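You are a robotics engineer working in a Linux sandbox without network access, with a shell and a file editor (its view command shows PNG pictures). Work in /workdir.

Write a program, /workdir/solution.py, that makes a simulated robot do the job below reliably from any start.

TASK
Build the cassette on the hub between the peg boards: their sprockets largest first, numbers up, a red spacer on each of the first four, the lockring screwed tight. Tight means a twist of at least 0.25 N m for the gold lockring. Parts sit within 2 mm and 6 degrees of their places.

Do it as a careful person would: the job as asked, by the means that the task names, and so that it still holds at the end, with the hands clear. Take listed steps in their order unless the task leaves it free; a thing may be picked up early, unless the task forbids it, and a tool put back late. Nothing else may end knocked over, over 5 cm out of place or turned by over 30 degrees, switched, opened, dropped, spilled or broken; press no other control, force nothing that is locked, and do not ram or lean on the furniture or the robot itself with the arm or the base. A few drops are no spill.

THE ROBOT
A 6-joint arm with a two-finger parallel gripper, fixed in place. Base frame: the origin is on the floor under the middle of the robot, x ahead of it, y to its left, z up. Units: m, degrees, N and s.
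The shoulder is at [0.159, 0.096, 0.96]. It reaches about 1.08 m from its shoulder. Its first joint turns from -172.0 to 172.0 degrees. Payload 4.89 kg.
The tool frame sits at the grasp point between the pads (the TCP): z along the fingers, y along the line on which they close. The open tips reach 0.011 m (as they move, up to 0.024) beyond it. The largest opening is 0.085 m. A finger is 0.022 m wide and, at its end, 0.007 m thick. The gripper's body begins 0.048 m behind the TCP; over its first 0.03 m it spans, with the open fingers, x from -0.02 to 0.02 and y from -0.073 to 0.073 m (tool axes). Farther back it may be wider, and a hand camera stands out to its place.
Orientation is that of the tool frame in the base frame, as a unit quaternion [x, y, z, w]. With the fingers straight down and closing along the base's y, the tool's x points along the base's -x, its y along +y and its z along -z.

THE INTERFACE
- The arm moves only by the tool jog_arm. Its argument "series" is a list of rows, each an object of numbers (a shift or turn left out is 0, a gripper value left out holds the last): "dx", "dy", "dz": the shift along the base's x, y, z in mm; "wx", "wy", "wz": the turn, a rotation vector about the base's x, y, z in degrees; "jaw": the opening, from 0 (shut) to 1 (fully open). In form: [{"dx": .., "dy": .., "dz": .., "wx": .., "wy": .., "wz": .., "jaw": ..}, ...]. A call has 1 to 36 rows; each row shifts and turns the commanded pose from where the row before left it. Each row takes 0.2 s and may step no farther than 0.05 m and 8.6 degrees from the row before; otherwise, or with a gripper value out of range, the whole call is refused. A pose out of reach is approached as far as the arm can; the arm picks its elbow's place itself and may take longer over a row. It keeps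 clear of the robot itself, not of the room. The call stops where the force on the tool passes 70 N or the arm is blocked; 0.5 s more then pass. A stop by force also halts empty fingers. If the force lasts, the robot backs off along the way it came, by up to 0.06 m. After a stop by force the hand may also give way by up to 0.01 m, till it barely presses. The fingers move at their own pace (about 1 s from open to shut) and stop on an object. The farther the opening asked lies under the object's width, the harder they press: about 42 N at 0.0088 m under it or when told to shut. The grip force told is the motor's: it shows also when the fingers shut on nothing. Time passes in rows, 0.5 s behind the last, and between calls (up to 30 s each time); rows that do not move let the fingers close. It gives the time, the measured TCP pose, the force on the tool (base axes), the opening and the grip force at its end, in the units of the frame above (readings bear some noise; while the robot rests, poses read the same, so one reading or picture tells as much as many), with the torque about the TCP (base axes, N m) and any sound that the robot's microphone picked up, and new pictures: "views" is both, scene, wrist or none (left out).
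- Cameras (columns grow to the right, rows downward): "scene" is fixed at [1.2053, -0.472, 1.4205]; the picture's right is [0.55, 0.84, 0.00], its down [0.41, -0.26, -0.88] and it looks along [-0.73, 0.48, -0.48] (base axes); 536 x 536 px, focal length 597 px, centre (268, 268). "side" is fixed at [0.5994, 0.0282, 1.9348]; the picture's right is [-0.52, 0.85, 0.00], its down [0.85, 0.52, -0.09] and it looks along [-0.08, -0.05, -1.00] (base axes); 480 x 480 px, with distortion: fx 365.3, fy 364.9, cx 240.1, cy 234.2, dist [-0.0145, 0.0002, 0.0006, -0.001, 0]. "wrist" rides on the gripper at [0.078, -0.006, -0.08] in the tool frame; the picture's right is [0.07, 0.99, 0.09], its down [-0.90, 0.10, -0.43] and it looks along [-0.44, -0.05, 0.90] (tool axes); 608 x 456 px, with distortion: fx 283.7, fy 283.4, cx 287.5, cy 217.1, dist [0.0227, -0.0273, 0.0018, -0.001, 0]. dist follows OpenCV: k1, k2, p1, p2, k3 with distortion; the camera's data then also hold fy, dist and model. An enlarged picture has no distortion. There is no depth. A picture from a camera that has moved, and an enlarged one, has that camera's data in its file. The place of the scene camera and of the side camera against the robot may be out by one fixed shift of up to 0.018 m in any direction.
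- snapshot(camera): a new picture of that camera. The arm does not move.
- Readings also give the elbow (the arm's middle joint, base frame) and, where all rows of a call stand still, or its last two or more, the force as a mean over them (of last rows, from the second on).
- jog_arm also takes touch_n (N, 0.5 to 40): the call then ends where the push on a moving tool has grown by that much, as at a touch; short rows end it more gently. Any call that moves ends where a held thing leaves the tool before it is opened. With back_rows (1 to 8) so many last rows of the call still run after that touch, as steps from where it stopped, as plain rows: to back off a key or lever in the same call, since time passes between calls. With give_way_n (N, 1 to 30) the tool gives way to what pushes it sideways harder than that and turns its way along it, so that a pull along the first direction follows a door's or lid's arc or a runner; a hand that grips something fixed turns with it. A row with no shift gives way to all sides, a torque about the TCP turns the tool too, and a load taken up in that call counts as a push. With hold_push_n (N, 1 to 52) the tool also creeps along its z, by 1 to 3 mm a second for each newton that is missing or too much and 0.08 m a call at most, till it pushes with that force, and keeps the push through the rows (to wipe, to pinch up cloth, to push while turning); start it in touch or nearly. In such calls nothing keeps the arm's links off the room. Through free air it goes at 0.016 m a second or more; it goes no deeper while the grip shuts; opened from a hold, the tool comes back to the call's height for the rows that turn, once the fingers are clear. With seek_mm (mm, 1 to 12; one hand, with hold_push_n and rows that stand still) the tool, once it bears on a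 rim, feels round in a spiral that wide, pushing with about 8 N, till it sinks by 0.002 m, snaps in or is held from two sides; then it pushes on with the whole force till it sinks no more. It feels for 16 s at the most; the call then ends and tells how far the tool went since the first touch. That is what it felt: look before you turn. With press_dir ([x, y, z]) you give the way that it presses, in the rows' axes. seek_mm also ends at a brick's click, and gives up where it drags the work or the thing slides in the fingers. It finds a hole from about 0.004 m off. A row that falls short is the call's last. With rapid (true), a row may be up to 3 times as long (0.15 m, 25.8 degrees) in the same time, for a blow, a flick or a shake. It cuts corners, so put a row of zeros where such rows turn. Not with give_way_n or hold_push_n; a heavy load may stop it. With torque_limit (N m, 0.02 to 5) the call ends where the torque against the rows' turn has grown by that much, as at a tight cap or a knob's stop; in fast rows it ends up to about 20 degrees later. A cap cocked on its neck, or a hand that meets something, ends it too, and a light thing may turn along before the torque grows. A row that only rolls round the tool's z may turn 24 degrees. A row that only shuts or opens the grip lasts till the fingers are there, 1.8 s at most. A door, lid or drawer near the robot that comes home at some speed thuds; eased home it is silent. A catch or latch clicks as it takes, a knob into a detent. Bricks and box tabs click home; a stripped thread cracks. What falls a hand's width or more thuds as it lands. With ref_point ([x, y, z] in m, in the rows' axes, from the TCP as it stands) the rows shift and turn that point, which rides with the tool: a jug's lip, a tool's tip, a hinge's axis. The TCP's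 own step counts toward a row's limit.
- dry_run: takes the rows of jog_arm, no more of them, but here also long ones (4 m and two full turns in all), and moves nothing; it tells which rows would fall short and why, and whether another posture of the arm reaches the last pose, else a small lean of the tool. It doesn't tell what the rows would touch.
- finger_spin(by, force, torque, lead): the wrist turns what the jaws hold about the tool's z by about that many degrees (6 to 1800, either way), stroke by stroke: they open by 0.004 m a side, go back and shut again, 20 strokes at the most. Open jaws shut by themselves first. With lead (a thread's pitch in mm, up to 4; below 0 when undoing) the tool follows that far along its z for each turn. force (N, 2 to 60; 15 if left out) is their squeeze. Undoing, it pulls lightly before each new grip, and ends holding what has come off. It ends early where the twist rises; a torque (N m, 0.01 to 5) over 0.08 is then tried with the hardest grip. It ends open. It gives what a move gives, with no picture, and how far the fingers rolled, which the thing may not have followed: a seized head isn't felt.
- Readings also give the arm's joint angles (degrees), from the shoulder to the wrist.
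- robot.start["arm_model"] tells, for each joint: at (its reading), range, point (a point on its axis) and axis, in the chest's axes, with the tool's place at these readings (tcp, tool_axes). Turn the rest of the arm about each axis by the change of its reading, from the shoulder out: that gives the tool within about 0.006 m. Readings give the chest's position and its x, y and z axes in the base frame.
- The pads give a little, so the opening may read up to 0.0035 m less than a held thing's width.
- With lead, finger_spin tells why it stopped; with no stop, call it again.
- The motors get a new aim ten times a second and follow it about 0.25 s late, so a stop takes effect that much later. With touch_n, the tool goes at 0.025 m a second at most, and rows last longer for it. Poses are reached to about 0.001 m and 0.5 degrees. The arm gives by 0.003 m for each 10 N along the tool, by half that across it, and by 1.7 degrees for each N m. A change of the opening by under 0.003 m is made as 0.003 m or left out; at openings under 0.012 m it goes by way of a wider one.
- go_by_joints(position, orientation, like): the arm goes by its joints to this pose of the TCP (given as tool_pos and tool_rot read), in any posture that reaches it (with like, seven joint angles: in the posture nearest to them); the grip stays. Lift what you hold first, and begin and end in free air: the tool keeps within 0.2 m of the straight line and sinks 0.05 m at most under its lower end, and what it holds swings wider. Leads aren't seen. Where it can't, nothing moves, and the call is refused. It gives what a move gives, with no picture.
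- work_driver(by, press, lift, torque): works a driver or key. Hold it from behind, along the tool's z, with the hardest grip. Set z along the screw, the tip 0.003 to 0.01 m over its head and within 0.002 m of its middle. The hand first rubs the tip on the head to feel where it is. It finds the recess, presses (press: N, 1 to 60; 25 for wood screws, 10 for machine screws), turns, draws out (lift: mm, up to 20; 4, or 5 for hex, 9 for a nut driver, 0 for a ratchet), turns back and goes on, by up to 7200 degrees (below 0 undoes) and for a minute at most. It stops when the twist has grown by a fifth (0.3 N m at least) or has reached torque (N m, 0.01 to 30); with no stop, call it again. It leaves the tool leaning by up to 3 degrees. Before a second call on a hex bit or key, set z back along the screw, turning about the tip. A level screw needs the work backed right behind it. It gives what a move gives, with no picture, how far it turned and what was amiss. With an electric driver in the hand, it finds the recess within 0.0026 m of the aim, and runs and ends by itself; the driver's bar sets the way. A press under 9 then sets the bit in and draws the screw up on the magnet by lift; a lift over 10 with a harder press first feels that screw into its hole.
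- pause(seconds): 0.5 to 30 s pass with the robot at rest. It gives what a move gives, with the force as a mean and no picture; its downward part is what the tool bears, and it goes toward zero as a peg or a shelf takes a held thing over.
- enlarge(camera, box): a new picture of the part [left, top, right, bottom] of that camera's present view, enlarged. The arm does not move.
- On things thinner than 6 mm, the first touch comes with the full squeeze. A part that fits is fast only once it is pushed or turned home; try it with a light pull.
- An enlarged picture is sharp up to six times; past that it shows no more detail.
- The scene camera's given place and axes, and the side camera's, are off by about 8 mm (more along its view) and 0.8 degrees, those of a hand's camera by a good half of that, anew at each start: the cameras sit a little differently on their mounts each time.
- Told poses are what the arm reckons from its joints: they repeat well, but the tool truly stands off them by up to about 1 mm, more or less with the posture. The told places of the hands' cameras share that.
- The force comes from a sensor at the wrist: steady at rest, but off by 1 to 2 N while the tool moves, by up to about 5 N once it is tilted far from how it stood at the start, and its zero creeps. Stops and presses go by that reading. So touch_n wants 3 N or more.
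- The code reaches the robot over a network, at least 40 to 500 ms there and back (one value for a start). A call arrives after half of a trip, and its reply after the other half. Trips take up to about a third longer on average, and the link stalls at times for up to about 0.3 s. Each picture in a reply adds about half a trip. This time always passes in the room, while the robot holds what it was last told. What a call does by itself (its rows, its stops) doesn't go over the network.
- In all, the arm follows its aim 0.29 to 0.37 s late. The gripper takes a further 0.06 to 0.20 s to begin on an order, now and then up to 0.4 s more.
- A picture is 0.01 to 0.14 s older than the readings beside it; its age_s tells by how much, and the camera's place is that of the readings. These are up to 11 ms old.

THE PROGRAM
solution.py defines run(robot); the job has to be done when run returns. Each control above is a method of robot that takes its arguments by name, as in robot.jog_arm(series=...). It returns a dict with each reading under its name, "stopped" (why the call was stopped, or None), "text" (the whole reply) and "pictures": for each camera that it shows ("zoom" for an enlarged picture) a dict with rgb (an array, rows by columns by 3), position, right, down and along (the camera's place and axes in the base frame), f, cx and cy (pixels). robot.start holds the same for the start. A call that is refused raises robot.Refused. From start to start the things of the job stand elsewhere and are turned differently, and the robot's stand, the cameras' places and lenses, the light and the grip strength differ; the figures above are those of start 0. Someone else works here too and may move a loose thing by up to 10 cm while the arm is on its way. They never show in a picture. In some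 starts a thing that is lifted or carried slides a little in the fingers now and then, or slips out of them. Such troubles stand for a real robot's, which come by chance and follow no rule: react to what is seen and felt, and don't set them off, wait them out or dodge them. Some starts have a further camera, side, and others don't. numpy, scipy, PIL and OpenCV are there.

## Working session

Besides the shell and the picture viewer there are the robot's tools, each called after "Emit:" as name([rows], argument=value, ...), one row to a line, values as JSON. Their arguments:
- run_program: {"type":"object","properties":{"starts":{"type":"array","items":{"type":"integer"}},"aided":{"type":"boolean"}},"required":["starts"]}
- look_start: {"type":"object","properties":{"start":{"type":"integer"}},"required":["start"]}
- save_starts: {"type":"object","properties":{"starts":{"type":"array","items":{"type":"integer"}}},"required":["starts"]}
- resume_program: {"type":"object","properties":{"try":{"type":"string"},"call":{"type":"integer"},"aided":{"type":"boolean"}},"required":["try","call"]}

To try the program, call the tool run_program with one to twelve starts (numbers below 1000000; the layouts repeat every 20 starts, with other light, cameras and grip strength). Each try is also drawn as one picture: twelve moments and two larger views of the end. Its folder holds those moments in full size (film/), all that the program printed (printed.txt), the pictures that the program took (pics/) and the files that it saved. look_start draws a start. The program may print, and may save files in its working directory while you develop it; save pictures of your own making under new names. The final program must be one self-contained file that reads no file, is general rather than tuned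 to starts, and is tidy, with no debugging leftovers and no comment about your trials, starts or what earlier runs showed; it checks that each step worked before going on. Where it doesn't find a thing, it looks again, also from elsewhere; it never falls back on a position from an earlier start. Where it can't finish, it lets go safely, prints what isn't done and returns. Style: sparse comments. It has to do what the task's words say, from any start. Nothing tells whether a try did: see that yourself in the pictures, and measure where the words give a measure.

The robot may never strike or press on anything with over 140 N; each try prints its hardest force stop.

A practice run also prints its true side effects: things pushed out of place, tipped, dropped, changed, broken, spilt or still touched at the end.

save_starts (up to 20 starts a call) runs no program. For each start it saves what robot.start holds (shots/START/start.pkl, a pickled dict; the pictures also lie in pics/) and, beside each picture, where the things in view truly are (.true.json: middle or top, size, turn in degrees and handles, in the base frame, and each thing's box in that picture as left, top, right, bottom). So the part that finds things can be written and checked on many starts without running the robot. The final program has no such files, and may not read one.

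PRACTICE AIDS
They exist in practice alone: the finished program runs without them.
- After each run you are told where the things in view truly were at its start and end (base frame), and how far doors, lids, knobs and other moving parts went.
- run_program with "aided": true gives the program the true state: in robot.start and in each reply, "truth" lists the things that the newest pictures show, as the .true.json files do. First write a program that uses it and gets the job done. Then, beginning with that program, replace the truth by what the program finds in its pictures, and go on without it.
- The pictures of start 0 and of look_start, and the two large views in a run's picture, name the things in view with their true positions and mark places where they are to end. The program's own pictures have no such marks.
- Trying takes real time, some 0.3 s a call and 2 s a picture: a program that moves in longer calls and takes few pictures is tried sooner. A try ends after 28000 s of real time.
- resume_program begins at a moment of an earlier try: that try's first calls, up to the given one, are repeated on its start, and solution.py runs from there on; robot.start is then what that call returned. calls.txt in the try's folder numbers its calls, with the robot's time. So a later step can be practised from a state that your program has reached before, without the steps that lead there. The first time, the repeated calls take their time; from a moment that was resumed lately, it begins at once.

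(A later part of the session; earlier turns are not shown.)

```bash
cd /workdir && ls && wc -l src/*.py && cat mk.sh && cat src/a_vision.py
```

```text
base.py
cal.pkl
dr.py
ed.py
fp.py
lg.py
mk.sh
mont.py
pics
resume.py
rp.py
runs
shots
sl.sh
solution.py
src
src_v1
start0
t1.py
t2.py
t3.py
t4.pkl
t4.py
t5.py
t6.pkl
t6.py
t7.py
t8.py
t9.py
tr.py
v0.py
view
vw.py
  471 src/a_vision.py
  143 src/b_arm.py
  499 src/c_job.py
   31 src/dev.py
   35 src/drop.py
   33 src/exp.py
   22 src/res.py
 1234 total
cat src/a_vision.py src/b_arm.py src/c_job.py src/dev.py $@ > solution.py; python3 -c "import solution"
"""Builds a six-speed cassette on its hub. Lengths are in mm, angles in degrees."""
import cv2
import numpy as np
from numpy.linalg import inv, norm
from scipy.optimize import least_squares
from scipy.spatial.transform import Rotation

TEETH = (21, 19, 17, 15, 13, 11)
SPACERS = 4
SPLINE_PITCH = 40.0
THREAD_PITCH = 1.0
TIGHTENING_TORQUE = 0.33

# Nominal sizes; their common scale is measured on the hub.
HUB_HEIGHT, HUB_RADIUS, HUB_BORE, HUB_SEAT = 106.0, 15.3, 12.5, 28.3
FLANGE_RADIUS, FLANGE_DEPTH = 28.1, 38.2
SPLINE_RADIUS, SPLINE_HALF_WIDTH = 16.7, 2.4
PLATE, GAP, BOARD, TALL_PEG = 2.0, 3.2, 8.0, 53.0

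# Shares of a part's outline that have to lie on edges in a picture.
SEEN, CLEARLY_SEEN = 0.48, 0.65


# ---------------------------------------------------------------- geometry

def frame(place=(0, 0, 0), turn=(0, 0, 0)):
    pose = np.eye(4)
    pose[:3, :3] = Rotation.from_rotvec(turn, degrees=True).as_matrix()
    pose[:3, 3] = place
    return pose


def spin(angle, place=(0, 0, 0)):
    return frame(place, (0, 0, angle))


def raised(pose, height):
    return frame((0, 0, height)) @ pose


def put(pose, points):
    return np.asarray(points) @ pose[:3, :3].T + pose[:3, 3]


def turn_between(start, end):
    return Rotation.from_matrix(end[:3, :3] @ start[:3, :3].T).as_rotvec(degrees=True)


def yaw_of(pose):
    return np.degrees(np.arctan2(pose[1, 0] - pose[0, 1], pose[0, 0] + pose[1, 1]))


def tilt_of(pose):
    return np.degrees(np.arccos(np.clip(pose[2, 2], -1, 1)))


def wrap(angle, period):
    return (angle + period / 2) % period - period / 2


def polar(radius, angle, z=0.0):
    angle = np.radians(angle)
    return np.stack(np.broadcast_arrays(radius * np.cos(angle), radius * np.sin(angle), z), -1)


def circle(radius, z=0.0, count=90):
    """An outline: rows of a point and its tangent."""
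    angles = np.arange(count) * 360 / count + 0.7
    return np.hstack([polar(radius, angles, z), polar(1, angles + 90)])


def toothed(count, half_profile):
    """An outline that repeats a mirrored profile of (share of the pitch, radius)."""
    profile = sorted(set(half_profile) | {(-share, radius) for share, radius in half_profile})
    corners = np.array([polar(radius, (k + share) * 360 / count)
                        for k in range(count) for share, radius in profile])
    rows = []
    for corner, side in zip(corners, np.roll(corners, -1, 0) - corners):
        pieces = max(2, round(norm(side) / 1.4))
        rows += [np.r_[corner + side * (k + 0.8) / (pieces + 0.6), side / norm(side)] for k in range(pieces)]
    return np.array(rows)


def scaled(outline, scale):
    return outline * [scale, scale, scale, 1, 1, 1]


def moved(pose, outline):
    return np.hstack([put(pose, outline[:, :3]), outline[:, 3:] @ pose[:3, :3].T])


class Part:
    """A ring-shaped part. Its frame lies in the middle of its top face, x through a lug."""

    def __init__(self, kind, scale, teeth=0):
        self.kind, self.teeth = kind, teeth
        self.name = f"{teeth}T sprocket" if teeth else kind
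        if kind == "sprocket":
            radius = 1.965 * teeth + 1.92
            rim = toothed(teeth, [(0, radius - 4.25), (0.16, radius - 3.58), (0.415, radius)])
            bore = toothed(9, [(0, 15.78), (0.22, 15.82), (0.252, 17.22), (0.42, 17.22)])
            height, band = PLATE + GAP * (teeth == TEETH[-1]), PLATE
            face = (17.2 + radius - 4.25) / 2
        elif kind == "spacer":
            radius, height, band, face = 20.87, GAP, GAP, 19.0
            rim, bore = circle(radius), circle(17.2)
        else:
            radius, height, band, face = 19.4, 17.4, 10.55, 14.0
            rim, bore = circle(radius), circle(8.62, count=60)
        self.rim, self.bore = scaled(rim, scale), scaled(bore, scale)
        self.face = circle(face * scale)[:, :3]
        self.radius, self.height, self.band = radius * scale, height * scale, band * scale
        self.walls = [(self.rim, self.band, 1), (self.bore, self.band if teeth else self.height, -1)]
        self.pose, self.face_up = None, not teeth


# ------------------------------------------------------------------ vision

def camera_pose(picture):
    pose = frame(np.asarray(picture["position"]) * 1000)
    axes = np.column_stack([picture["right"], picture["down"], picture["along"]])
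    pose[:3, :3] = Rotation.from_matrix(axes).as_matrix()
    return pose


class View:
    """An undistorted picture; `fix` corrects the told pose of its camera."""

    def __init__(self, picture, fix):
        self.blinds = []
        self.image = cv2.GaussianBlur(np.asarray(picture["rgb"], np.float32), (0, 0), 0.8)
        self.size = np.array(self.image.shape[1::-1])
        self.focal = picture["f"]
        self.centre = np.array([picture["cx"], picture["cy"]]) - 0.5
        self.told = camera_pose(picture)
        self.pose = self.told @ fix

    @property
    def eye(self):
        return self.pose[:3, 3]

    def pixels(self, points):
        local = put(inv(self.pose), points)
        return self.centre + self.focal * local[..., :2] / np.maximum(local[..., 2:], 1.0)

    def inside(self, pixels, margin=0):
        return ((pixels >= margin) & (pixels <= self.size - 1 - margin)).all(-1)

    def colours(self, pixels, image=None):
        image = self.image if image is None else image
        pixels = np.clip(pixels, -1, 5000).astype(np.float32)
        return cv2.remap(image, pixels, None, cv2.INTER_LINEAR, borderMode=cv2.BORDER_REPLICATE)

    def flatten(self, plane, half, step):
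        """A square of a plane seen straight on: its colours, its points and which are in view."""
        ticks = np.arange(-half, half + step / 2, step)
        points = put(plane, np.dstack([*np.meshgrid(ticks, ticks), np.zeros((len(ticks),) * 2)]))
        pixels = self.pixels(points)
        blur = 0.4 * step * self.focal / norm(plane[:3, 3] - self.eye)
        return self.colours(pixels, cv2.GaussianBlur(self.image, (0, 0), blur)), points, self.inside(pixels)

    def edges(self, outline, reach):
        """The best edge across each point of an outline: pixels, normals and weights."""
        pixels = self.pixels(outline[:, :3])
        along = self.pixels(outline[:, :3] + 0.1 * outline[:, 3:]) - pixels
        along /= norm(along, axis=1, keepdims=True) + 1e-9
        normals = along[:, ::-1] * [1, -1]
        steps = np.arange(-reach - 2, reach + 3)
        line = pixels[:, None] + steps[:, None] * normals[:, None]
        profile = sum(self.colours(line + k * along[:, None]) for k in (-1.5, 0, 1.5)) / 3
        slope = norm(profile[:, 2:] - profile[:, :-2], axis=2) / 2
        before, here, after = slope[:, :-2], slope[:, 1:-1], slope[:, 2:]
        contrast = (here / (norm(profile[:, 2:-2], axis=2) + 40)) ** 2
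        strength = np.where((here >= before) & (here > after), contrast / (contrast + 0.025 ** 2), 0)
        peak = 0.5 * (before - after) / np.minimum(before - 2 * here + after, -1e-6)
        shift = steps[2:-2] + np.clip(peak, -0.5, 0.5)
        best = np.arange(len(outline)), (strength * np.exp(-0.5 * (shift / reach) ** 2)).argmax(1)
        return pixels + shift[best][:, None] * normals, normals, strength[best] * self.inside(pixels, reach + 3)

    def shown(self, walls, pose):
        """Those upper and lower edges of a part's walls that are in sight, and the share of the upper."""
        eye = put(inv(pose), self.eye)
        tops, feet = np.vstack([top for top, _, _ in walls]), []
        for top, depth, side in walls:
            rays = eye - top[:, :3]
            facing = side * (top[:, 4] * rays[:, 0] - top[:, 3] * rays[:, 1]) / norm(rays, axis=1)
            passing = norm(top[:, :2] + rays[:, :2] * depth / (eye[2] + depth), axis=1) - norm(top[:, :2], axis=1)
            apart = facing * depth * self.focal / norm(eye) > 3
            feet.append(top[apart & (side * passing > 0)] - [0, 0, depth, 0, 0, 0])
        outline = np.vstack([tops] + feet)
        points = put(pose, outline[:, :3])
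        seen = self.inside(self.pixels(points), 5)
        for hides in self.blinds:
            seen &= ~hides(points, self.eye)
        share = seen[:len(tops)].mean()
        return outline[seen] if share > 0.1 else outline, share

    def misses(self, points, edges):
        pixels, normals, _ = edges
        return ((self.pixels(points) - pixels) * normals).sum(1)

    def support(self, outline, slack=1.2):
        """The share of an outline that lies on edges."""
        edges = self.edges(outline, 2)
        return np.mean(edges[2] * np.exp(-(self.misses(outline[:, :3], edges) / slack) ** 2))


def hues(colours):
    """How red, how yellow and how blue colours are, whatever their brightness."""
    red, green, blue = np.moveaxis(np.log(colours + 8), -1, 0)
    return red - green, green - blue, blue - red


def edge_field(image):
    """Edge directions as doubled angles, so that either contrast counts alike."""
    logs = np.log(image + 12)
    slope = (cv2.Sobel(logs, -1, 1, 0) + 1j * cv2.Sobel(logs, -1, 0, 1)) / 8
    return (slope ** 2).sum(2) / ((abs(slope) ** 2).sum(2) + 0.07 ** 2)


def match(view, plane, half, step, outline, sizes=(1.0,), turns=(0.0,), count=1):
    """Rough (score, pose) pairs of a flat outline that lies parallel to a plane."""
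    extent = norm(outline[:, :2], axis=1).max() * max(sizes)
    image, points, seen = view.flatten(plane, half + extent, step)
    field = edge_field(image) * seen
    border = int(extent / step) + 2
    best = np.full(seen.shape, -1.0)
    choice = np.zeros(seen.shape + (2,))
    for size in sizes:
        for turn in turns:
            shape = moved(spin(turn), scaled(outline, size))
            kernel = np.zeros((2 * border + 1,) * 2, np.complex64)
            cells = np.round(shape[:, 1::-1] / step).astype(int) + border
            np.add.at(kernel, tuple(cells.T), -(shape[:, 3] + 1j * shape[:, 4]) ** 2 / len(shape))
            score = sum(cv2.filter2D(np.ascontiguousarray(half_of(field)), -1, half_of(kernel),
                                     borderType=cv2.BORDER_CONSTANT) for half_of in (np.real, np.imag))
            choice[score > best] = size, turn
            best = np.maximum(best, score)
    found = []
    for _ in range(count):
        cell = np.unravel_index(best.argmax(), best.shape)
        size, turn = choice[cell]
        pose = plane @ spin(turn)
        pose[:3, 3] = view.eye + (points[cell] - view.eye) / size
        found.append((best[cell], pose))
        best[norm(points - points[cell], axis=2) < extent / 2] = -1
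    return found


def match_part(view, part, plane, half, step, sizes, count=1):
    if part.teeth:
        return match(view, plane, half, step, part.rim, sizes, np.arange(8) * 45 / part.teeth, count)
    return match(view, plane, half, step, np.vstack([part.rim, part.bore]), sizes, count=count)


def refine(view, walls, pose, reaches, stiffness=0.03):
    """Pulls walls onto the edges within reach; `stiffness` resists tilting them."""
    damping = np.diag([0.003, 0.003, 0.003, stiffness, stiffness, 10.0])
    for reach in reaches:
        reach = max(2, round(reach * view.focal / norm(pose[:3, 3] - view.eye)))
        outline = view.shown(walls, pose)[0]
        points = outline[:, :3]
        edges = _, normals, weights = view.edges(moved(pose, outline), reach)
        total = np.zeros(6)
        for _ in range(4):
            seen = inv(view.pose) @ pose
            local = put(seen, points)
            slopes = np.c_[normals, -(normals * local[:, :2]).sum(1) / local[:, 2]] * view.focal / local[:, 2:]
            slopes = slopes @ seen[:3, :3]
            slopes = np.hstack([slopes, np.radians(np.cross(points, slopes))])
            misses = view.misses(put(pose, points), edges)
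            weighted = slopes.T * weights ** 2 / (1 + (4 * misses / reach) ** 2)
            step = -np.linalg.solve(weighted @ slopes + damping, weighted @ misses + damping @ total)
            step /= max(1, norm(step) / 4)
            pose, total = pose @ frame(step[:3], step[3:]), total + step
    return pose


def borne_out(view, walls, pose, slack=1.2):
    outline, share = view.shown(walls, pose)
    return view.support(moved(pose, outline), slack) * min(1, share / 0.45)


def fit_part(view, part, pose):
    """How well the picture bears out a part near a rough pose, and its exact pose."""
    walls = part.walls[:1] if part.teeth else part.walls

    def pulled(start, *reaches):
        end = refine(view, walls, start, reaches, 0.5)
        return borne_out(view, walls, end), end

    best = best_of([pulled(pose, 0.7, 0.5, 0.4), pulled(pose, 1.8, 1.2, 0.8, 0.5, 0.4)])
    # The upper edge of a wall is easily taken for its lower one.
    eye, wall = put(inv(pose), view.eye), min(part.band, GAP)
    across = np.degrees(np.arctan2(eye[1], eye[0])) + 90
    nudges = [frame((0, 0, (near + far) * wall / 2), polar(np.degrees((far - near) * wall / 2 / part.radius), across))
              for near, far in ((1, 0), (1, 1), (0, 1), (-1, 0), (-1, -1))]
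    pose = best_of([best] + [pulled(best[1] @ nudge, 0.8, 0.5, 0.4) for nudge in nudges])[1]
    if part.teeth:
        options = [pose @ spin(k * 360 / part.teeth) for k in range(part.teeth // np.gcd(part.teeth, 9))]
        scores = [borne_out(view, part.walls[1:], option, 2.0) for option in options]
        pose = options[np.argmax(scores) if max(scores) > scores[0] + 0.02 else 0]
    pose = refine(view, part.walls, pose, (0.4, 0.25, 0.2))
    return borne_out(view, part.walls, pose), pose


def best_of(options):
    return max(options, key=lambda option: option[0])


def tilts(*angles):
    """Tilts by these angles in all directions."""
    return [frame(turn=polar(angle, way)) for angle in angles
            for way in np.linspace(0, 360, max(1, round(angle / 2)), endpoint=False)]


def locate(view, part, guess, half, stages=((0,), (12, 24), (36,))):
    """Like fit_part, for a part that may be some way off the guess and tilted against it."""
    best = fit_part(view, part, guess)
    for angles in stages:
        if best[0] > CLEARLY_SEEN:
            break
        sizes = np.arange(0.91, 1.2, 0.03 if any(angles) else 0.015)
        rough = [match_part(view, part, guess @ lean, half, 0.8 if any(angles) else 0.6, sizes)[0] for lean in tilts(*angles)]
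        rough.sort(key=lambda option: -option[0])
        best = best_of([best] + [fit_part(view, part, pose) for _, pose in rough[:4]])
        best = best_of([best, fit_part(view, part, best[1])])
    return best


def wood_colour(view):
    sample = view.image[::8, ::8].reshape(-1, 3)
    warmth = sample[:, 0] - sample[:, 2]
    return np.median(sample[warmth >= np.median(warmth)], axis=0)


def colour_fits(view, part, pose, wood):
    """Whether the face has the part's colour, judged against that of the bench."""
    face = np.median(view.colours(view.pixels(put(pose, part.face))[None])[0], axis=0)
    red, yellow, blue = np.subtract(hues(face), hues(wood))
    if part.kind == "spacer":
        return red > 0.35
    if part.kind == "lockring":
        return red < 0.35 and yellow > 0.15
    return blue > 0.15 and face[2] > 0.3 * wood[2]


def has_lugs(view, part, pose):
    """Whether a sprocket's bore shows the flanks of its lugs, which a plain cog lacks."""
    radial = abs((part.bore[:, :2] * part.bore[:, 3:5]).sum(1)) > 0.7 * norm(part.bore[:, :2], axis=1)
    log('  lugs', borne_out(view, [(part.bore[radial], 0, -1)], pose))
    return borne_out(view, [(part.bore[radial], 0, -1)], pose) > 0.3


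def shows_number(view, part, pose):
    """Whether thin dark strokes show on a sprocket's face; its back is blank."""
    image, points, seen = view.flatten(pose, part.radius, 0.15)
    shade = np.log(image.mean(2) + 8)
    strokes = cv2.morphologyEx(shade, cv2.MORPH_BLACKHAT, np.ones((13, 13), np.uint8))
    radii = norm(points - pose[:3, 3], axis=2)
    face = (radii > norm(part.bore[:, :2], axis=1).max() + 0.45) & (radii < norm(part.rim[:, :2], axis=1).min() - 0.45)
    log('  ink', 100 * np.mean(strokes[face & seen] > 0.13))
    return np.mean(strokes[face & seen] > 0.13) > (0.0015 if part.teeth == TEETH[-1] else 0.006)


def clearances(view, plane, half):
    """Points of a plane, each with its distance from the nearest thing or edge."""
    step = 2.0
    image, points, seen = view.flatten(plane, half, step)
    _, labels, stats, _ = cv2.connectedComponentsWithStats((abs(edge_field(image)) > 0.75).astype(np.uint8))
    bare = np.pad(((labels == 0) | (stats[labels, 4] < 50)) & seen, 1).astype(np.uint8)
    return points.reshape(-1, 3), step * cv2.distanceTransform(bare, cv2.DIST_L2, 5)[1:-1, 1:-1].ravel()


def hub_top(scale):
    return scaled(np.vstack([circle(HUB_BORE), circle(HUB_RADIUS)]), scale)


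def blue_spots(view, plane, half):
    """Middles of the hub-sized blue patches on a plane."""
    step = 2.0
    image, points, seen = view.flatten(plane, half, step)
    blue = hues(image)[2]
    mask = ((blue > max(np.median(blue[seen]) + 0.9, 0.0)) & seen).astype(np.uint8)
    count, labels, stats, _ = cv2.connectedComponentsWithStats(cv2.morphologyEx(mask, cv2.MORPH_CLOSE, np.ones((5, 5))))
    return [points[labels == k].mean(0) for k in range(1, count)
            if stats[k, 4] * step ** 2 > 500 and 35 < stats[k, 2:4].max() * step < 150]


def hub_pixel(view, guess):
    score, pose = match(view, frame(guess), 25, 0.4, hub_top(1), np.arange(0.82, 1.21, 0.02))[0]
    return view.pixels(pose[:3, 3])


def triangulate_hub(views, guess):
    pixels = [hub_pixel(view, guess) for view in views]
    return least_squares(lambda x: np.ravel([view.pixels(x) for view in views]) - np.ravel(pixels), guess).x


def calibrate(views, guess):
    """Finds the hub's top, the parts' scale and the camera's true seat from views of the hub."""
    rough = [hub_pixel(view, guess) for view in views]
    outline = np.vstack([hub_top(1), circle(FLANGE_RADIUS, -FLANGE_DEPTH, 24)])

    def apply(x):
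        for view in views:
            view.pose = view.told @ frame(x[:3], x[3:6])
        return [x[:3] / 4, x[3:6] / 0.5]

    def centre_errors(x):
        return np.concatenate(apply(x) + [view.pixels(x[6:9]) - pixel for view, pixel in zip(views, rough)])

    def shape(x, lines=outline):
        return moved(frame(x[6:9]), scaled(lines, x[9] / 100))

    x = least_squares(centre_errors, np.r_[np.zeros(6), guess], loss="soft_l1").x
    apply(x)
    options = [np.r_[x, percent] for percent in np.arange(90, 110, 0.5)]
    x = max(options, key=lambda option: sum(view.support(shape(option), 2.5) for view in views))
    for reach in (6, 4, 3, 2):
        found = [view.edges(shape(x), reach) for view in views]

        def edge_errors(y):
            points = shape(y)[:, :3]
            return np.concatenate(apply(y) + [view.misses(points, e) * e[2] for view, e in zip(views, found)])

        x = least_squares(edge_errors, x, loss="cauchy", max_nfev=20).x
        apply(x)
    support = np.median([view.support(shape(x, hub_top(1))) for view in views])
    return support, frame(x[:3], x[3:6]), x[6:9], x[9] / 100


def spline_angle(views, top, scale):
    """The direction of one spline, from the upright edges on the freehub's side."""
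    angles = np.arange(0, 360, 0.25)
    depths = np.arange(-25, -5, 0.25)[:, None] * scale
    total = np.zeros(len(angles))
    for view in views:
        towards = view.eye - top
        if norm(towards[:2]) < 0.4 * towards[2]:
            continue
        facing = wrap(angles - np.degrees(np.arctan2(towards[1], towards[0])), 360)
        for radius, is_foot in ((np.hypot(SPLINE_RADIUS, SPLINE_HALF_WIDTH), False), (HUB_RADIUS, True)):
            shade = np.log(view.colours(view.pixels(top + polar(radius * scale, angles, depths))).mean((0, 2)) + 5)
            slope = np.sqrt(abs(np.roll(shade, 2) - np.roll(shade, -2)))
            offset = round(np.degrees(np.arcsin(SPLINE_HALF_WIDTH / radius)) * 4)
            for side in (-1, 1):
                shown = np.clip((65 - abs(facing)) / 20, 0, 1)
                if is_foot:
                    shown = shown * np.clip(-side * facing / 20, 0, 1)
                total += shown * (np.roll(slope, -side * offset) - slope[abs(facing) < 60].mean())
    return angles[total.reshape(9, -1).sum(0).argmax()]


def behind_box(pose, spans):
    """A test for points that a box hides from an eye."""
    def hides(points, eye):
        start, end = put(inv(pose), points), put(inv(pose), eye)
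        cuts = (np.transpose(spans)[:, None] - start) / (end - start + 1e-9)
        return np.maximum(cuts.min(0).max(1), 0) < np.minimum(cuts.max(0).min(1), 1)
    return hides


def behind_post(top, radius):
    """A test for points that an upright post hides from an eye above it."""
    def hides(points, eye):
        start = (points - top)[:, :2]
        rays = (eye - points)[:, :2] * np.maximum(top[2] - points[:, 2:], 0) / (eye[2] - points[:, 2:])
        share = np.clip(-(start * rays).sum(1) / ((rays ** 2).sum(1) + 1e-9), 0, 1)
        return norm(start + share[:, None] * rays, axis=1) < np.minimum(radius, norm(start, axis=1) - 0.3)
    return hides
```

```bash
cd /workdir && cat src/b_arm.py
```

```text
# --------------------------------------------------------------------- arm

OPENING = 85.1
DOWN = frame(turn=(0, 180, 0))
FIRST_JOINT = np.array([60.0, 0.0, 960.0])
WRIST_BACK, WRIST_ASIDE, WRIST_LINK, STRETCH = 242.0, 134.0, 100.0, 806.0


class Trouble(Exception):
    """A step did not work out."""


def tip_reach(opening):
    """How far the fingertips stand out beyond the TCP."""
    return 11 + np.sqrt(57.15 ** 2 - (opening / 2 - 5) ** 2) - 43.1


def hand_boxes(opening):
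    """One side of the hand as spans in the tool frame: finger, links, body, wrist and camera."""
    inner, tip = opening / 2, tip_reach(opening)
    return [((-11, 11), (inner, inner + 8), (tip - 38, tip)),
            ((-20, 20), (inner - 4, inner + 26), (-48, tip - 38)),
            ((-20, 20), (0, 73), (-78, -48)),
            ((-40, 40), (0, 45), (-150, -78)),
            ((55, 100), (0, 28), (-110, -68))]


def hand_points(opening):
    grids = [np.meshgrid(*[np.linspace(*span, 7) for span in box]) for box in hand_boxes(opening)]
    points = np.vstack([np.stack(grid, -1).reshape(-1, 3) for grid in grids])
    return np.vstack([points, points * [1, -1, 1]])


def backed(tool, distance):
    return tool @ frame((0, 0, -distance))


def upright(place, yaw):
    return spin(yaw, place) @ DOWN


def heading(tool):
    return yaw_of(tool @ DOWN)


def posture(tool):
    """For a tool pose: by how much it overstretches the arm, and the angle of the last joint."""
    wrist = backed(tool, WRIST_BACK)[:3, 3] - FIRST_JOINT
    bearing = np.arctan2(wrist[1], wrist[0]) - np.arcsin(min(1, WRIST_ASIDE / norm(wrist[:2])))
    aside = polar(1, np.degrees(bearing) + 90)
    link = np.cross(tool[:3, 2], aside)
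    link /= norm(link)
    excess = norm(wrist - WRIST_ASIDE * aside - WRIST_LINK * link) - STRETCH
    return excess, np.degrees(np.arctan2(link @ tool[:3, 1], -link @ tool[:3, 0]))


def within_reach(tool):
    inward = (FIRST_JOINT - tool[:3, 3]) * [1, 1, 0]
    return frame(inward / norm(inward) * 1.2 * max(0, posture(tool)[0])) @ tool


class Arm:
    def __init__(self, robot):
        self.robot = robot
        self.read(robot.start)
        self.lens = robot.snapshot(camera="wrist")["pictures"]["wrist"]
        self.aim = self.pose.copy()
        self.mount = inv(self.pose) @ camera_pose(self.lens)
        self.fix = np.eye(4)
        self.blinds = []

    def read(self, reply):
        self.reply = reply
        self.pose = frame(np.multiply(reply["tool_pos"], 1000), Rotation.from_quat(reply["tool_rot"]).as_rotvec(degrees=True))
        self.force = np.array(reply.get("mean force", reply["contact_force"]))
        self.opening = reply["grip_width"] * 1000

    def move(self, *poses, step=22.0, rest=1, **options):
        """Goes straight from pose to pose; tells whether it got to the last."""
        rows, aims = [], [self.aim]
        for pose in poses:
            start = aims[-1]
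            shift, turn = pose[:3, 3] - start[:3, 3], turn_between(start, pose)
            count = int(np.ceil(max(norm(shift) / step, norm(turn) / 7.5, 1)))
            for k in range(1, count + 1):
                rows.append(dict(zip(("dx", "dy", "dz", "wx", "wy", "wz"), (np.r_[shift, turn] / count).tolist())))
                aims.append(frame(start[:3, 3] + shift * k / count, turn * k / count) @ frame(-start[:3, 3]) @ start)
        rows += [{"dx": 0.0}] * rest
        aims += aims[-1:] * rest
        for first in range(0, len(rows), 36):
            self.read(self.robot.jog_arm(series=rows[first:first + 36], **options))
            self.aim = aims[min(first + 36, len(rows))].copy()
            lag = self.pose[:3, 3] - self.aim[:3, 3]
            if self.reply["stopped"] or norm(lag) > 3 + 0.35 * norm(self.force) or norm(turn_between(self.pose, self.aim)) > 3:
                self.aim = self.pose.copy()
                return False
        if rest and norm(self.force) < 2.5:
            self.aim[:3, 3] += 0.2 * lag
        return True

    def go(self, *poses, **options):
        if not self.move(*poses, **options):
            raise Trouble(self.reply["stopped"] or "a pose was out of reach")

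    def settle(self, pose):
        """Goes to a pose as exactly as the arm's steps allow."""
        self.go(pose, step=4, rest=2)
        for _ in range(3):
            if norm(self.pose[:2, 3] - pose[:2, 3]) < 0.6 and abs(self.pose[2, 3] - pose[2, 3]) < 0.7:
                break
            self.aim[:3, 3] += 0.5 * (self.pose[:3, 3] - self.aim[:3, 3])
            self.go(pose, rest=2)
        self.aim[:3, 3] = pose[:3, 3]

    def grip(self, opening):
        self.read(self.robot.jog_arm(series=[{"jaw": float(np.clip(opening / OPENING, 0, 1))}, {"dx": 0.0}]))
        if self.reply["stopped"]:
            self.aim = self.pose.copy()

    def twist(self, torque):
        """Screws on what is between the fingers; tells why that stopped, if it did."""
        self.read(self.robot.finger_spin(by=1800, force=30, torque=torque, lead=THREAD_PITCH))
        self.aim = self.pose.copy()
        log(' spin', self.reply['text'][self.reply['text'].find('fingers rolled'):].replace('\n', ' | '), self.pose[:3, 3], self.reply['joint angles'][-1])
        return self.reply["stopped"]

    def look(self, target=None, radius=0.0):
        """The hand camera's picture, enlarged round a point if one is given."""
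        size = np.array(self.lens["rgb"].shape[1::-1])
        middle, half = size / 2, size / 2 - [8, 6]
        if target is not None:
            local = put(inv(self.pose @ self.mount @ self.fix), target + circle(radius)[:, :3])
            pixels = [self.lens["cx"], self.lens["cy"]] + self.lens["f"] * local[:, :2] / np.maximum(local[:, 2:], 20)
            half = half * np.clip((np.ptp(pixels, axis=0) / 2 / half).max(), 0.17, 1)
            middle = np.clip((pixels.min(0) + pixels.max(0)) / 2, half, size - half)
        box = np.round(np.r_[middle - half, middle + half]).astype(int).tolist()
        view = View(self.robot.enlarge(camera="wrist", box=box)["pictures"]["zoom"], self.fix)
        self.pose = view.told @ inv(self.mount)
        view.blinds = self.blinds + [behind_box(self.pose @ spin(side), box)
                                     for side in (0, 180) for box in hand_boxes(self.opening)[:2]]
        return view
```

```bash
cd /workdir && sed -n 1,260p src/c_job.py
```

```text
# --------------------------------------------------------------------- job

BOARD_SPOTS = ((0, -190), (0, 190), (-60, 0))
WIDER_SPOTS = ((-130, -230), (-130, 230), (30, 0), (-30, -340), (-70, 320))


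class Lost(Trouble):
    """A thing is nowhere to be seen."""


def apart(one, other):
    return norm(one[:2, 3] - other[:2, 3])


def touching(points, posts):
    """How many points lie inside upright posts given as (pose of the top, radius, height)."""
    count = 0
    for top, radius, height in posts:
        offsets = points - top[:3, 3]
        count += np.sum((norm(offsets[:, :2], axis=1) < radius) & (offsets[:, 2] < 0) & (offsets[:, 2] > -height))
    return count


class Job:
    def __init__(self, robot):
        self.arm = Arm(robot)
        self.hub = self.held = self.origin = self.lost_near = self.wood = None
        self.waiting, self.stack, self.homes, self.misses = [], [], [], []
        self.tight, self.twists = False, 0

    # ---- the hub

    def find_hub(self):
        arm = self.arm
        bench = arm.reply["chest position"][2] * 1000 - 80
        for yaw in (0, -30, 30, -15, 15, -50, 50):
            arm.go(upright(polar(440, yaw, bench + 350), yaw))
            options = []
            for spot in blue_spots(arm.look(), spin(yaw, polar(620, yaw, bench + 45)), 380):
                top = frame((*spot[:2], bench + HUB_HEIGHT))
                options += match(arm.look(top[:3, 3], 70), top, 45, 0.6, hub_top(1), np.arange(0.85, 1.16, 0.03))
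                log('blue', yaw, spot, options[-1][0], options[-1][1][:3, 3])
                options[-1] = options[-1][0], spot
            if options and best_of(options)[0] > 0.3 and self.measure_hub(best_of(options)[1]):
                return
        raise Lost("the hub was not found")

    def measure_hub(self, spot):
        arm = self.arm
        eye = (DOWN @ arm.mount)[:3, 3]
        arm.move(upright(spot + [0, 0, 270] - eye, 0))
        score, flange = match(arm.look(spot, 75), frame(spot + [0, 0, 23]), 45, 0.7, circle(FLANGE_RADIUS),
                              np.arange(0.9, 1.16, 0.02))[0]
        if score < 0.5:
            return False
        first = guess = np.r_[flange[:2, 3], spot[2] + 23 + FLANGE_DEPTH]

        def view_from(pose, radius):
            arm.go(pose, rest=2)
            return arm.look(guess - [0, 0, 12], radius)

        views = [view_from(upright(guess + offset, 0), 48) for offset in ([0, 0, 170] - eye, [0, 0, 130])]
        guess = triangulate_hub(views, guess)
        if norm(guess - first) > 35:
            return False
        for turn, lean in ((0, (0, 0)), (80, (0, 0)), (0, (22, 0)), (0, (0, -18)), (0, (-22, 0)), (-80, (0, 0))):
            above = upright((0, 0, 58 if any(lean) else 45), 0)
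            views.append(view_from(spin(turn, guess) @ frame(turn=(*lean, 0)) @ above, 38))
        support, fix, top, scale = calibrate(views, guess)
        log('hub', score, support, fix[:3, 3], top, 'guess', first - top, guess - top, f'{scale:.4f}')
        if support < 0.45:
            arm.go(upright(guess + [0, 0, 150], 0))
            return False
        arm.fix, arm.blinds, self.scale = fix, [behind_post(top, 16.3 * scale)], scale
        self.hub = spin(spline_angle(views, top, scale) + SPLINE_PITCH / 2, top)
        log('spline', yaw_of(self.hub), [float(spline_angle([v], top, scale)) for v in views[2:]])
        self.bench = self.floor = top[2] - HUB_HEIGHT * scale
        self.level = top[2] - HUB_SEAT * scale
        self.cruise, self.lost_near = top[2] + 55, top[:2]
        return True

    def on_hub(self, pose):
        return apart(pose, self.hub) < 20 and pose[2, 3] > self.level - 10

    def seat_of(self, part):
        return frame((*self.hub[:2, 3], self.level + (part.band if part.kind == "lockring" else part.height)))

    def is_seated(self, part):
        offset = part.pose[:3, 3] - self.seat_of(part)[:3, 3]
        if self.on_hub(part.pose): log(' seat', offset, tilt_of(part.pose), wrap(yaw_of(part.pose) - yaw_of(self.hub), 40))
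        return norm(offset[:2]) < 1.5 and abs(offset[2]) < 1.3 and tilt_of(part.pose) < 3

    # ---- finding parts

    def travel(self, goal, feel=False):
        """Backs out, crosses above everything and goes in; to a new place it feels its way."""
        arm = self.arm
        height = max(self.cruise, min(goal[2, 3], arm.aim[2, 3]))
        out, into = [backed(pose, np.clip((height - pose[2, 3]) / -pose[2, 2], 0, 80)) for pose in (arm.aim, goal)]
        start, end = [raised(pose, max(0, height - pose[2, 3])) for pose in (out, into)]
        turn = wrap(heading(end) - heading(start), 360)
        turn += 360 * round((posture(start)[1] - posture(end)[1] - turn) / 360)
        halfway = [upright((start + end)[:3, 3] / 2, heading(start) + turn / 2)] * int(abs(turn) > 100)
        way = [within_reach(pose) for pose in (out, start, *halfway, end, into, goal)]
        arm.go(*way, rest=2, **({"touch_n": 10} if feel else {}))

    def carry(self, goal):
        """Brings a part to the hub, low over the pegs as far as it can."""
        start, distance = self.arm.aim, apart(self.arm.aim, goal)
        if norm(turn_between(start, goal)[:2]) > 5 or distance < 70:
            return self.travel(goal)
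        low = max(start[2, 3], self.bench + TALL_PEG * self.scale + tip_reach(self.arm.opening) + 16)
        stops = [(distance, low), (150, low), (110, goal[2, 3])] if distance > 150 else [(distance, goal[2, 3])]
        way = [frame((*(goal - start)[:2, 3] * (1 - left / distance), z - start[2, 3])) @ start for left, z in stops]
        self.arm.go(*map(within_reach, way), goal, rest=2)

    def is_new_place(self, pose):
        return all(apart(pose, known) > 12 for known in self.homes + [self.hub]) or tilt_of(pose) > 5

    def recognise(self, part, guess, half):
        """Looks closely at a place and notes the part's pose if it is there."""
        view = self.arm.look(guess[:3, 3], part.radius + half + 2)
        support, pose = locate(view, part, guess, half)
        log(part.name, 'seen', support, pose[:3, 3], 'off', pose[:3, 3] - guess[:3, 3], 'tilt', tilt_of(pose), 'yaw', yaw_of(pose), colour_fits(view, part, pose, self.wood))
        if support < SEEN or pose[2, 3] < self.bench - 8:
            return False
        if not part.teeth:
            if not colour_fits(view, part, pose, self.wood):
                return False
        elif not self.on_hub(pose):
            if not has_lugs(view, part, pose):
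                return False
            part.face_up = shows_number(view, part, pose)
        part.pose = pose
        return True

    def scan(self, parts, place, half, angles=(0,)):
        """Looks from high up for those parts whose pose is not known."""
        wanted = {part.name: part for part in parts if part.pose is None}.values()
        if not wanted:
            return
        middle = frame((*place, self.bench + 25))
        self.arm.grip(OPENING)
        self.travel(middle @ upright((-50, 0, 250), 0))
        view = self.arm.look(middle[:3, 3], half)
        if self.wood is None:
            self.wood = wood_colour(view)
        sightings = [(score, pose, part.name) for part in wanted for lean in tilts(*angles)
                     for score, pose in match_part(view, part, middle @ lean, 1.25 * half, 0.9, np.arange(0.93, 1.13, 0.027), 5)
                     if score > 0.3 and colour_fits(view, part, pose, self.wood)]
        sightings.sort(key=lambda sighting: -sighting[0])
        log('sightings', [(n[:3], round(s, 2), *np.round(p[:3, 3]).astype(int).tolist()) for s, p, n in sightings[:10]])
        tried = []
        for score, rough, name in sightings:
            part = next((part for part in parts if part.name == name and part.pose is None), None)
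            ruled_out = [other.pose for other in self.waiting if other.pose is not None and (other in parts or other.name == name)]
            ruled_out += [pose for pose, other in tried if other == name]
            if part is None or any(apart(rough, pose) < 12 for pose in ruled_out):
                continue
            if len(tried) == 4 or (len(parts) > 1 and score < 0.42):
                break
            if not self.recognise(part, rough, 10):
                tried.append((rough, name))

    def confirm(self, part, turns=(0, 50, -50)):
        """Whether the part is seen from close above its last known place, from one side or another."""
        for turn in turns:
            self.travel(upright((*part.pose[:2, 3], self.cruise), turn), self.is_new_place(part.pose))
            if self.recognise(part, part.pose, 18):
                return True
        return False

    def find(self, part):
        if part.pose is not None:
            self.lost_near = part.pose[:2, 3]
            if self.confirm(part):
                return
        log('SEARCH', part.name)
        self.arm.grip(OPENING)
        part.pose = self.seat_of(part)
        if self.confirm(part, (0,)):
            return
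        centre = self.hub[:2, 3]
        searches = [(self.lost_near, 130, angles) for angles in ((0, 14), (28, 42))]
        searches += [(centre + spot, 185, (0,)) for spot in BOARD_SPOTS + WIDER_SPOTS]
        searches += [(centre + spot, 185, (14, 28)) for spot in BOARD_SPOTS]
        for search in searches:
            part.pose = None
            self.scan([part], *search)
            if part.pose is not None and self.confirm(part):
                return
        raise Lost(f"the {part.name} was not found")

    # ---- picking

    def grasp(self, part, leans, facing):
        """The tool pose and width that take a part by its rim, clear of what stands around."""
        pose, width, turns = part.pose, 2 * part.radius, np.arange(0, 360, 15) - yaw_of(part.pose)
        if part.teeth:
            # The toothed rim bears on the pads like a twelve-sided ring.
            width, turns = 2 * (part.radius - 0.65) * np.cos(np.radians(15)), np.arange(15, 360, 30)
        overhang = np.clip(self.hub[2, 3] - self.floor - 5.3, 4.5, 9)
        full = part.band - 2 if part.kind == "lockring" else part.band + overhang
        options = []
        for turn in turns:
            for lean in leans:
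                for depth in np.arange(full, 1.9, -1):
                    tool = pose @ spin(turn) @ frame(turn=(0, lean, 0)) @ upright((0, 0, tip_reach(width) - depth), 0)
                    excess, wrist_turn = posture(backed(tool, depth + 8))
                    cost = abs(wrap(heading(tool) - facing, 360)) / 8 + 4 * (full - depth)
                    cost += abs(lean) + 2 * max(0, tilt_of(tool @ DOWN) - 12)
                    cost += 25 * sum(apart(tool, miss) < 12 and norm(turn_between(tool, miss)) < 25 for miss in self.misses)
                    if abs(wrist_turn) < 166:
                        options.append((cost + 10 * max(0, excess), tool, depth))

        underside = put(pose, circle(part.radius, -part.height)[:, :3])[:, 2].min()
        ground = np.clip(underside, self.bench - 2, self.bench + BOARD * self.scale) - 0.4
        hub = [(self.hub, SPLINE_RADIUS + 1, 110), (raised(self.hub, -FLANGE_DEPTH + 3), FLANGE_RADIUS + 3, 70)]
        hub += [(other.pose, other.radius + 3, 14) for other in self.stack if other.teeth]
        loose = [(raised(home, 2), 19, 60) for home in self.homes if apart(home, pose) > 8 and home[2, 3] > self.bench + 20]
        loose += [(other.pose, other.radius + 2, 18) for other in self.waiting[1:] if other.pose is not None]
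        hand = np.vstack([hand_points(width), hand_points(min(width + 9, OPENING))])
        swept = np.vstack([hand - [0, 0, back] for back in (0, 7, 35, 70)])
        best = np.inf, None, None
        for cost, tool, depth in sorted(options, key=lambda option: option[0]):
            if cost < best[0]:
                cost += 60 * max(0, ground - put(tool, hand)[:, 2].min())
            if cost < best[0]:
                cost += 20 * np.sqrt(touching(put(tool, hand), loose))
            if cost < best[0]:
                cost += 100 * np.sqrt(touching(put(tool, swept), hub))
            if cost < best[0]:
                best = cost, tool, depth
        _, tool, depth = best
        log(' grasp', best[0], 'depth', depth, 'heading', heading(tool), 'tilt', tilt_of(tool @ DOWN), 'ground', ground - self.bench)
        return tool, width, depth, depth < full

    def straddle(self, tool, width, depth, clearance=4.0):
        """Lowers the open fingers round the part. With little room, one goes first and nudges it along."""
        arm = self.arm
        room = arm.opening - width
        if room > 6.5 or clearance > 15:
            way = [backed(tool, depth + clearance), tool]
        else:
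            first = min(depth, 6)
            pad = frame((0, arm.opening / 2, tip_reach(width) - first))
            steps = [(1.6, -clearance, 6), (1.6, first, 6), (-0.8, first, 6), (-2, first, 2), (room / 2 - 2, first, 0), (room / 2 - 2, depth, 0)]
            way = [tool @ frame((0, gap - room / 2, sunk - depth)) @ pad @ frame(turn=(lean, 0, 0)) @ inv(pad)
                   for gap, sunk, lean in steps]
        arm.settle(way[0])
        arm.move(*way[1:], step=2 if room > 6.5 else 0.8, touch_n=6)
        log(' at', (inv(tool) @ arm.pose)[:3, 3], arm.force, 'room', room)
        return -(inv(tool) @ arm.pose)[2, 3]

    def pick(self, part, leans=(0, -10, 10, -20, 20, -32, 32), facing=0):
        arm = self.arm
        before = part.pose
        tool, width, depth, shallow = self.grasp(part, leans, facing)
```

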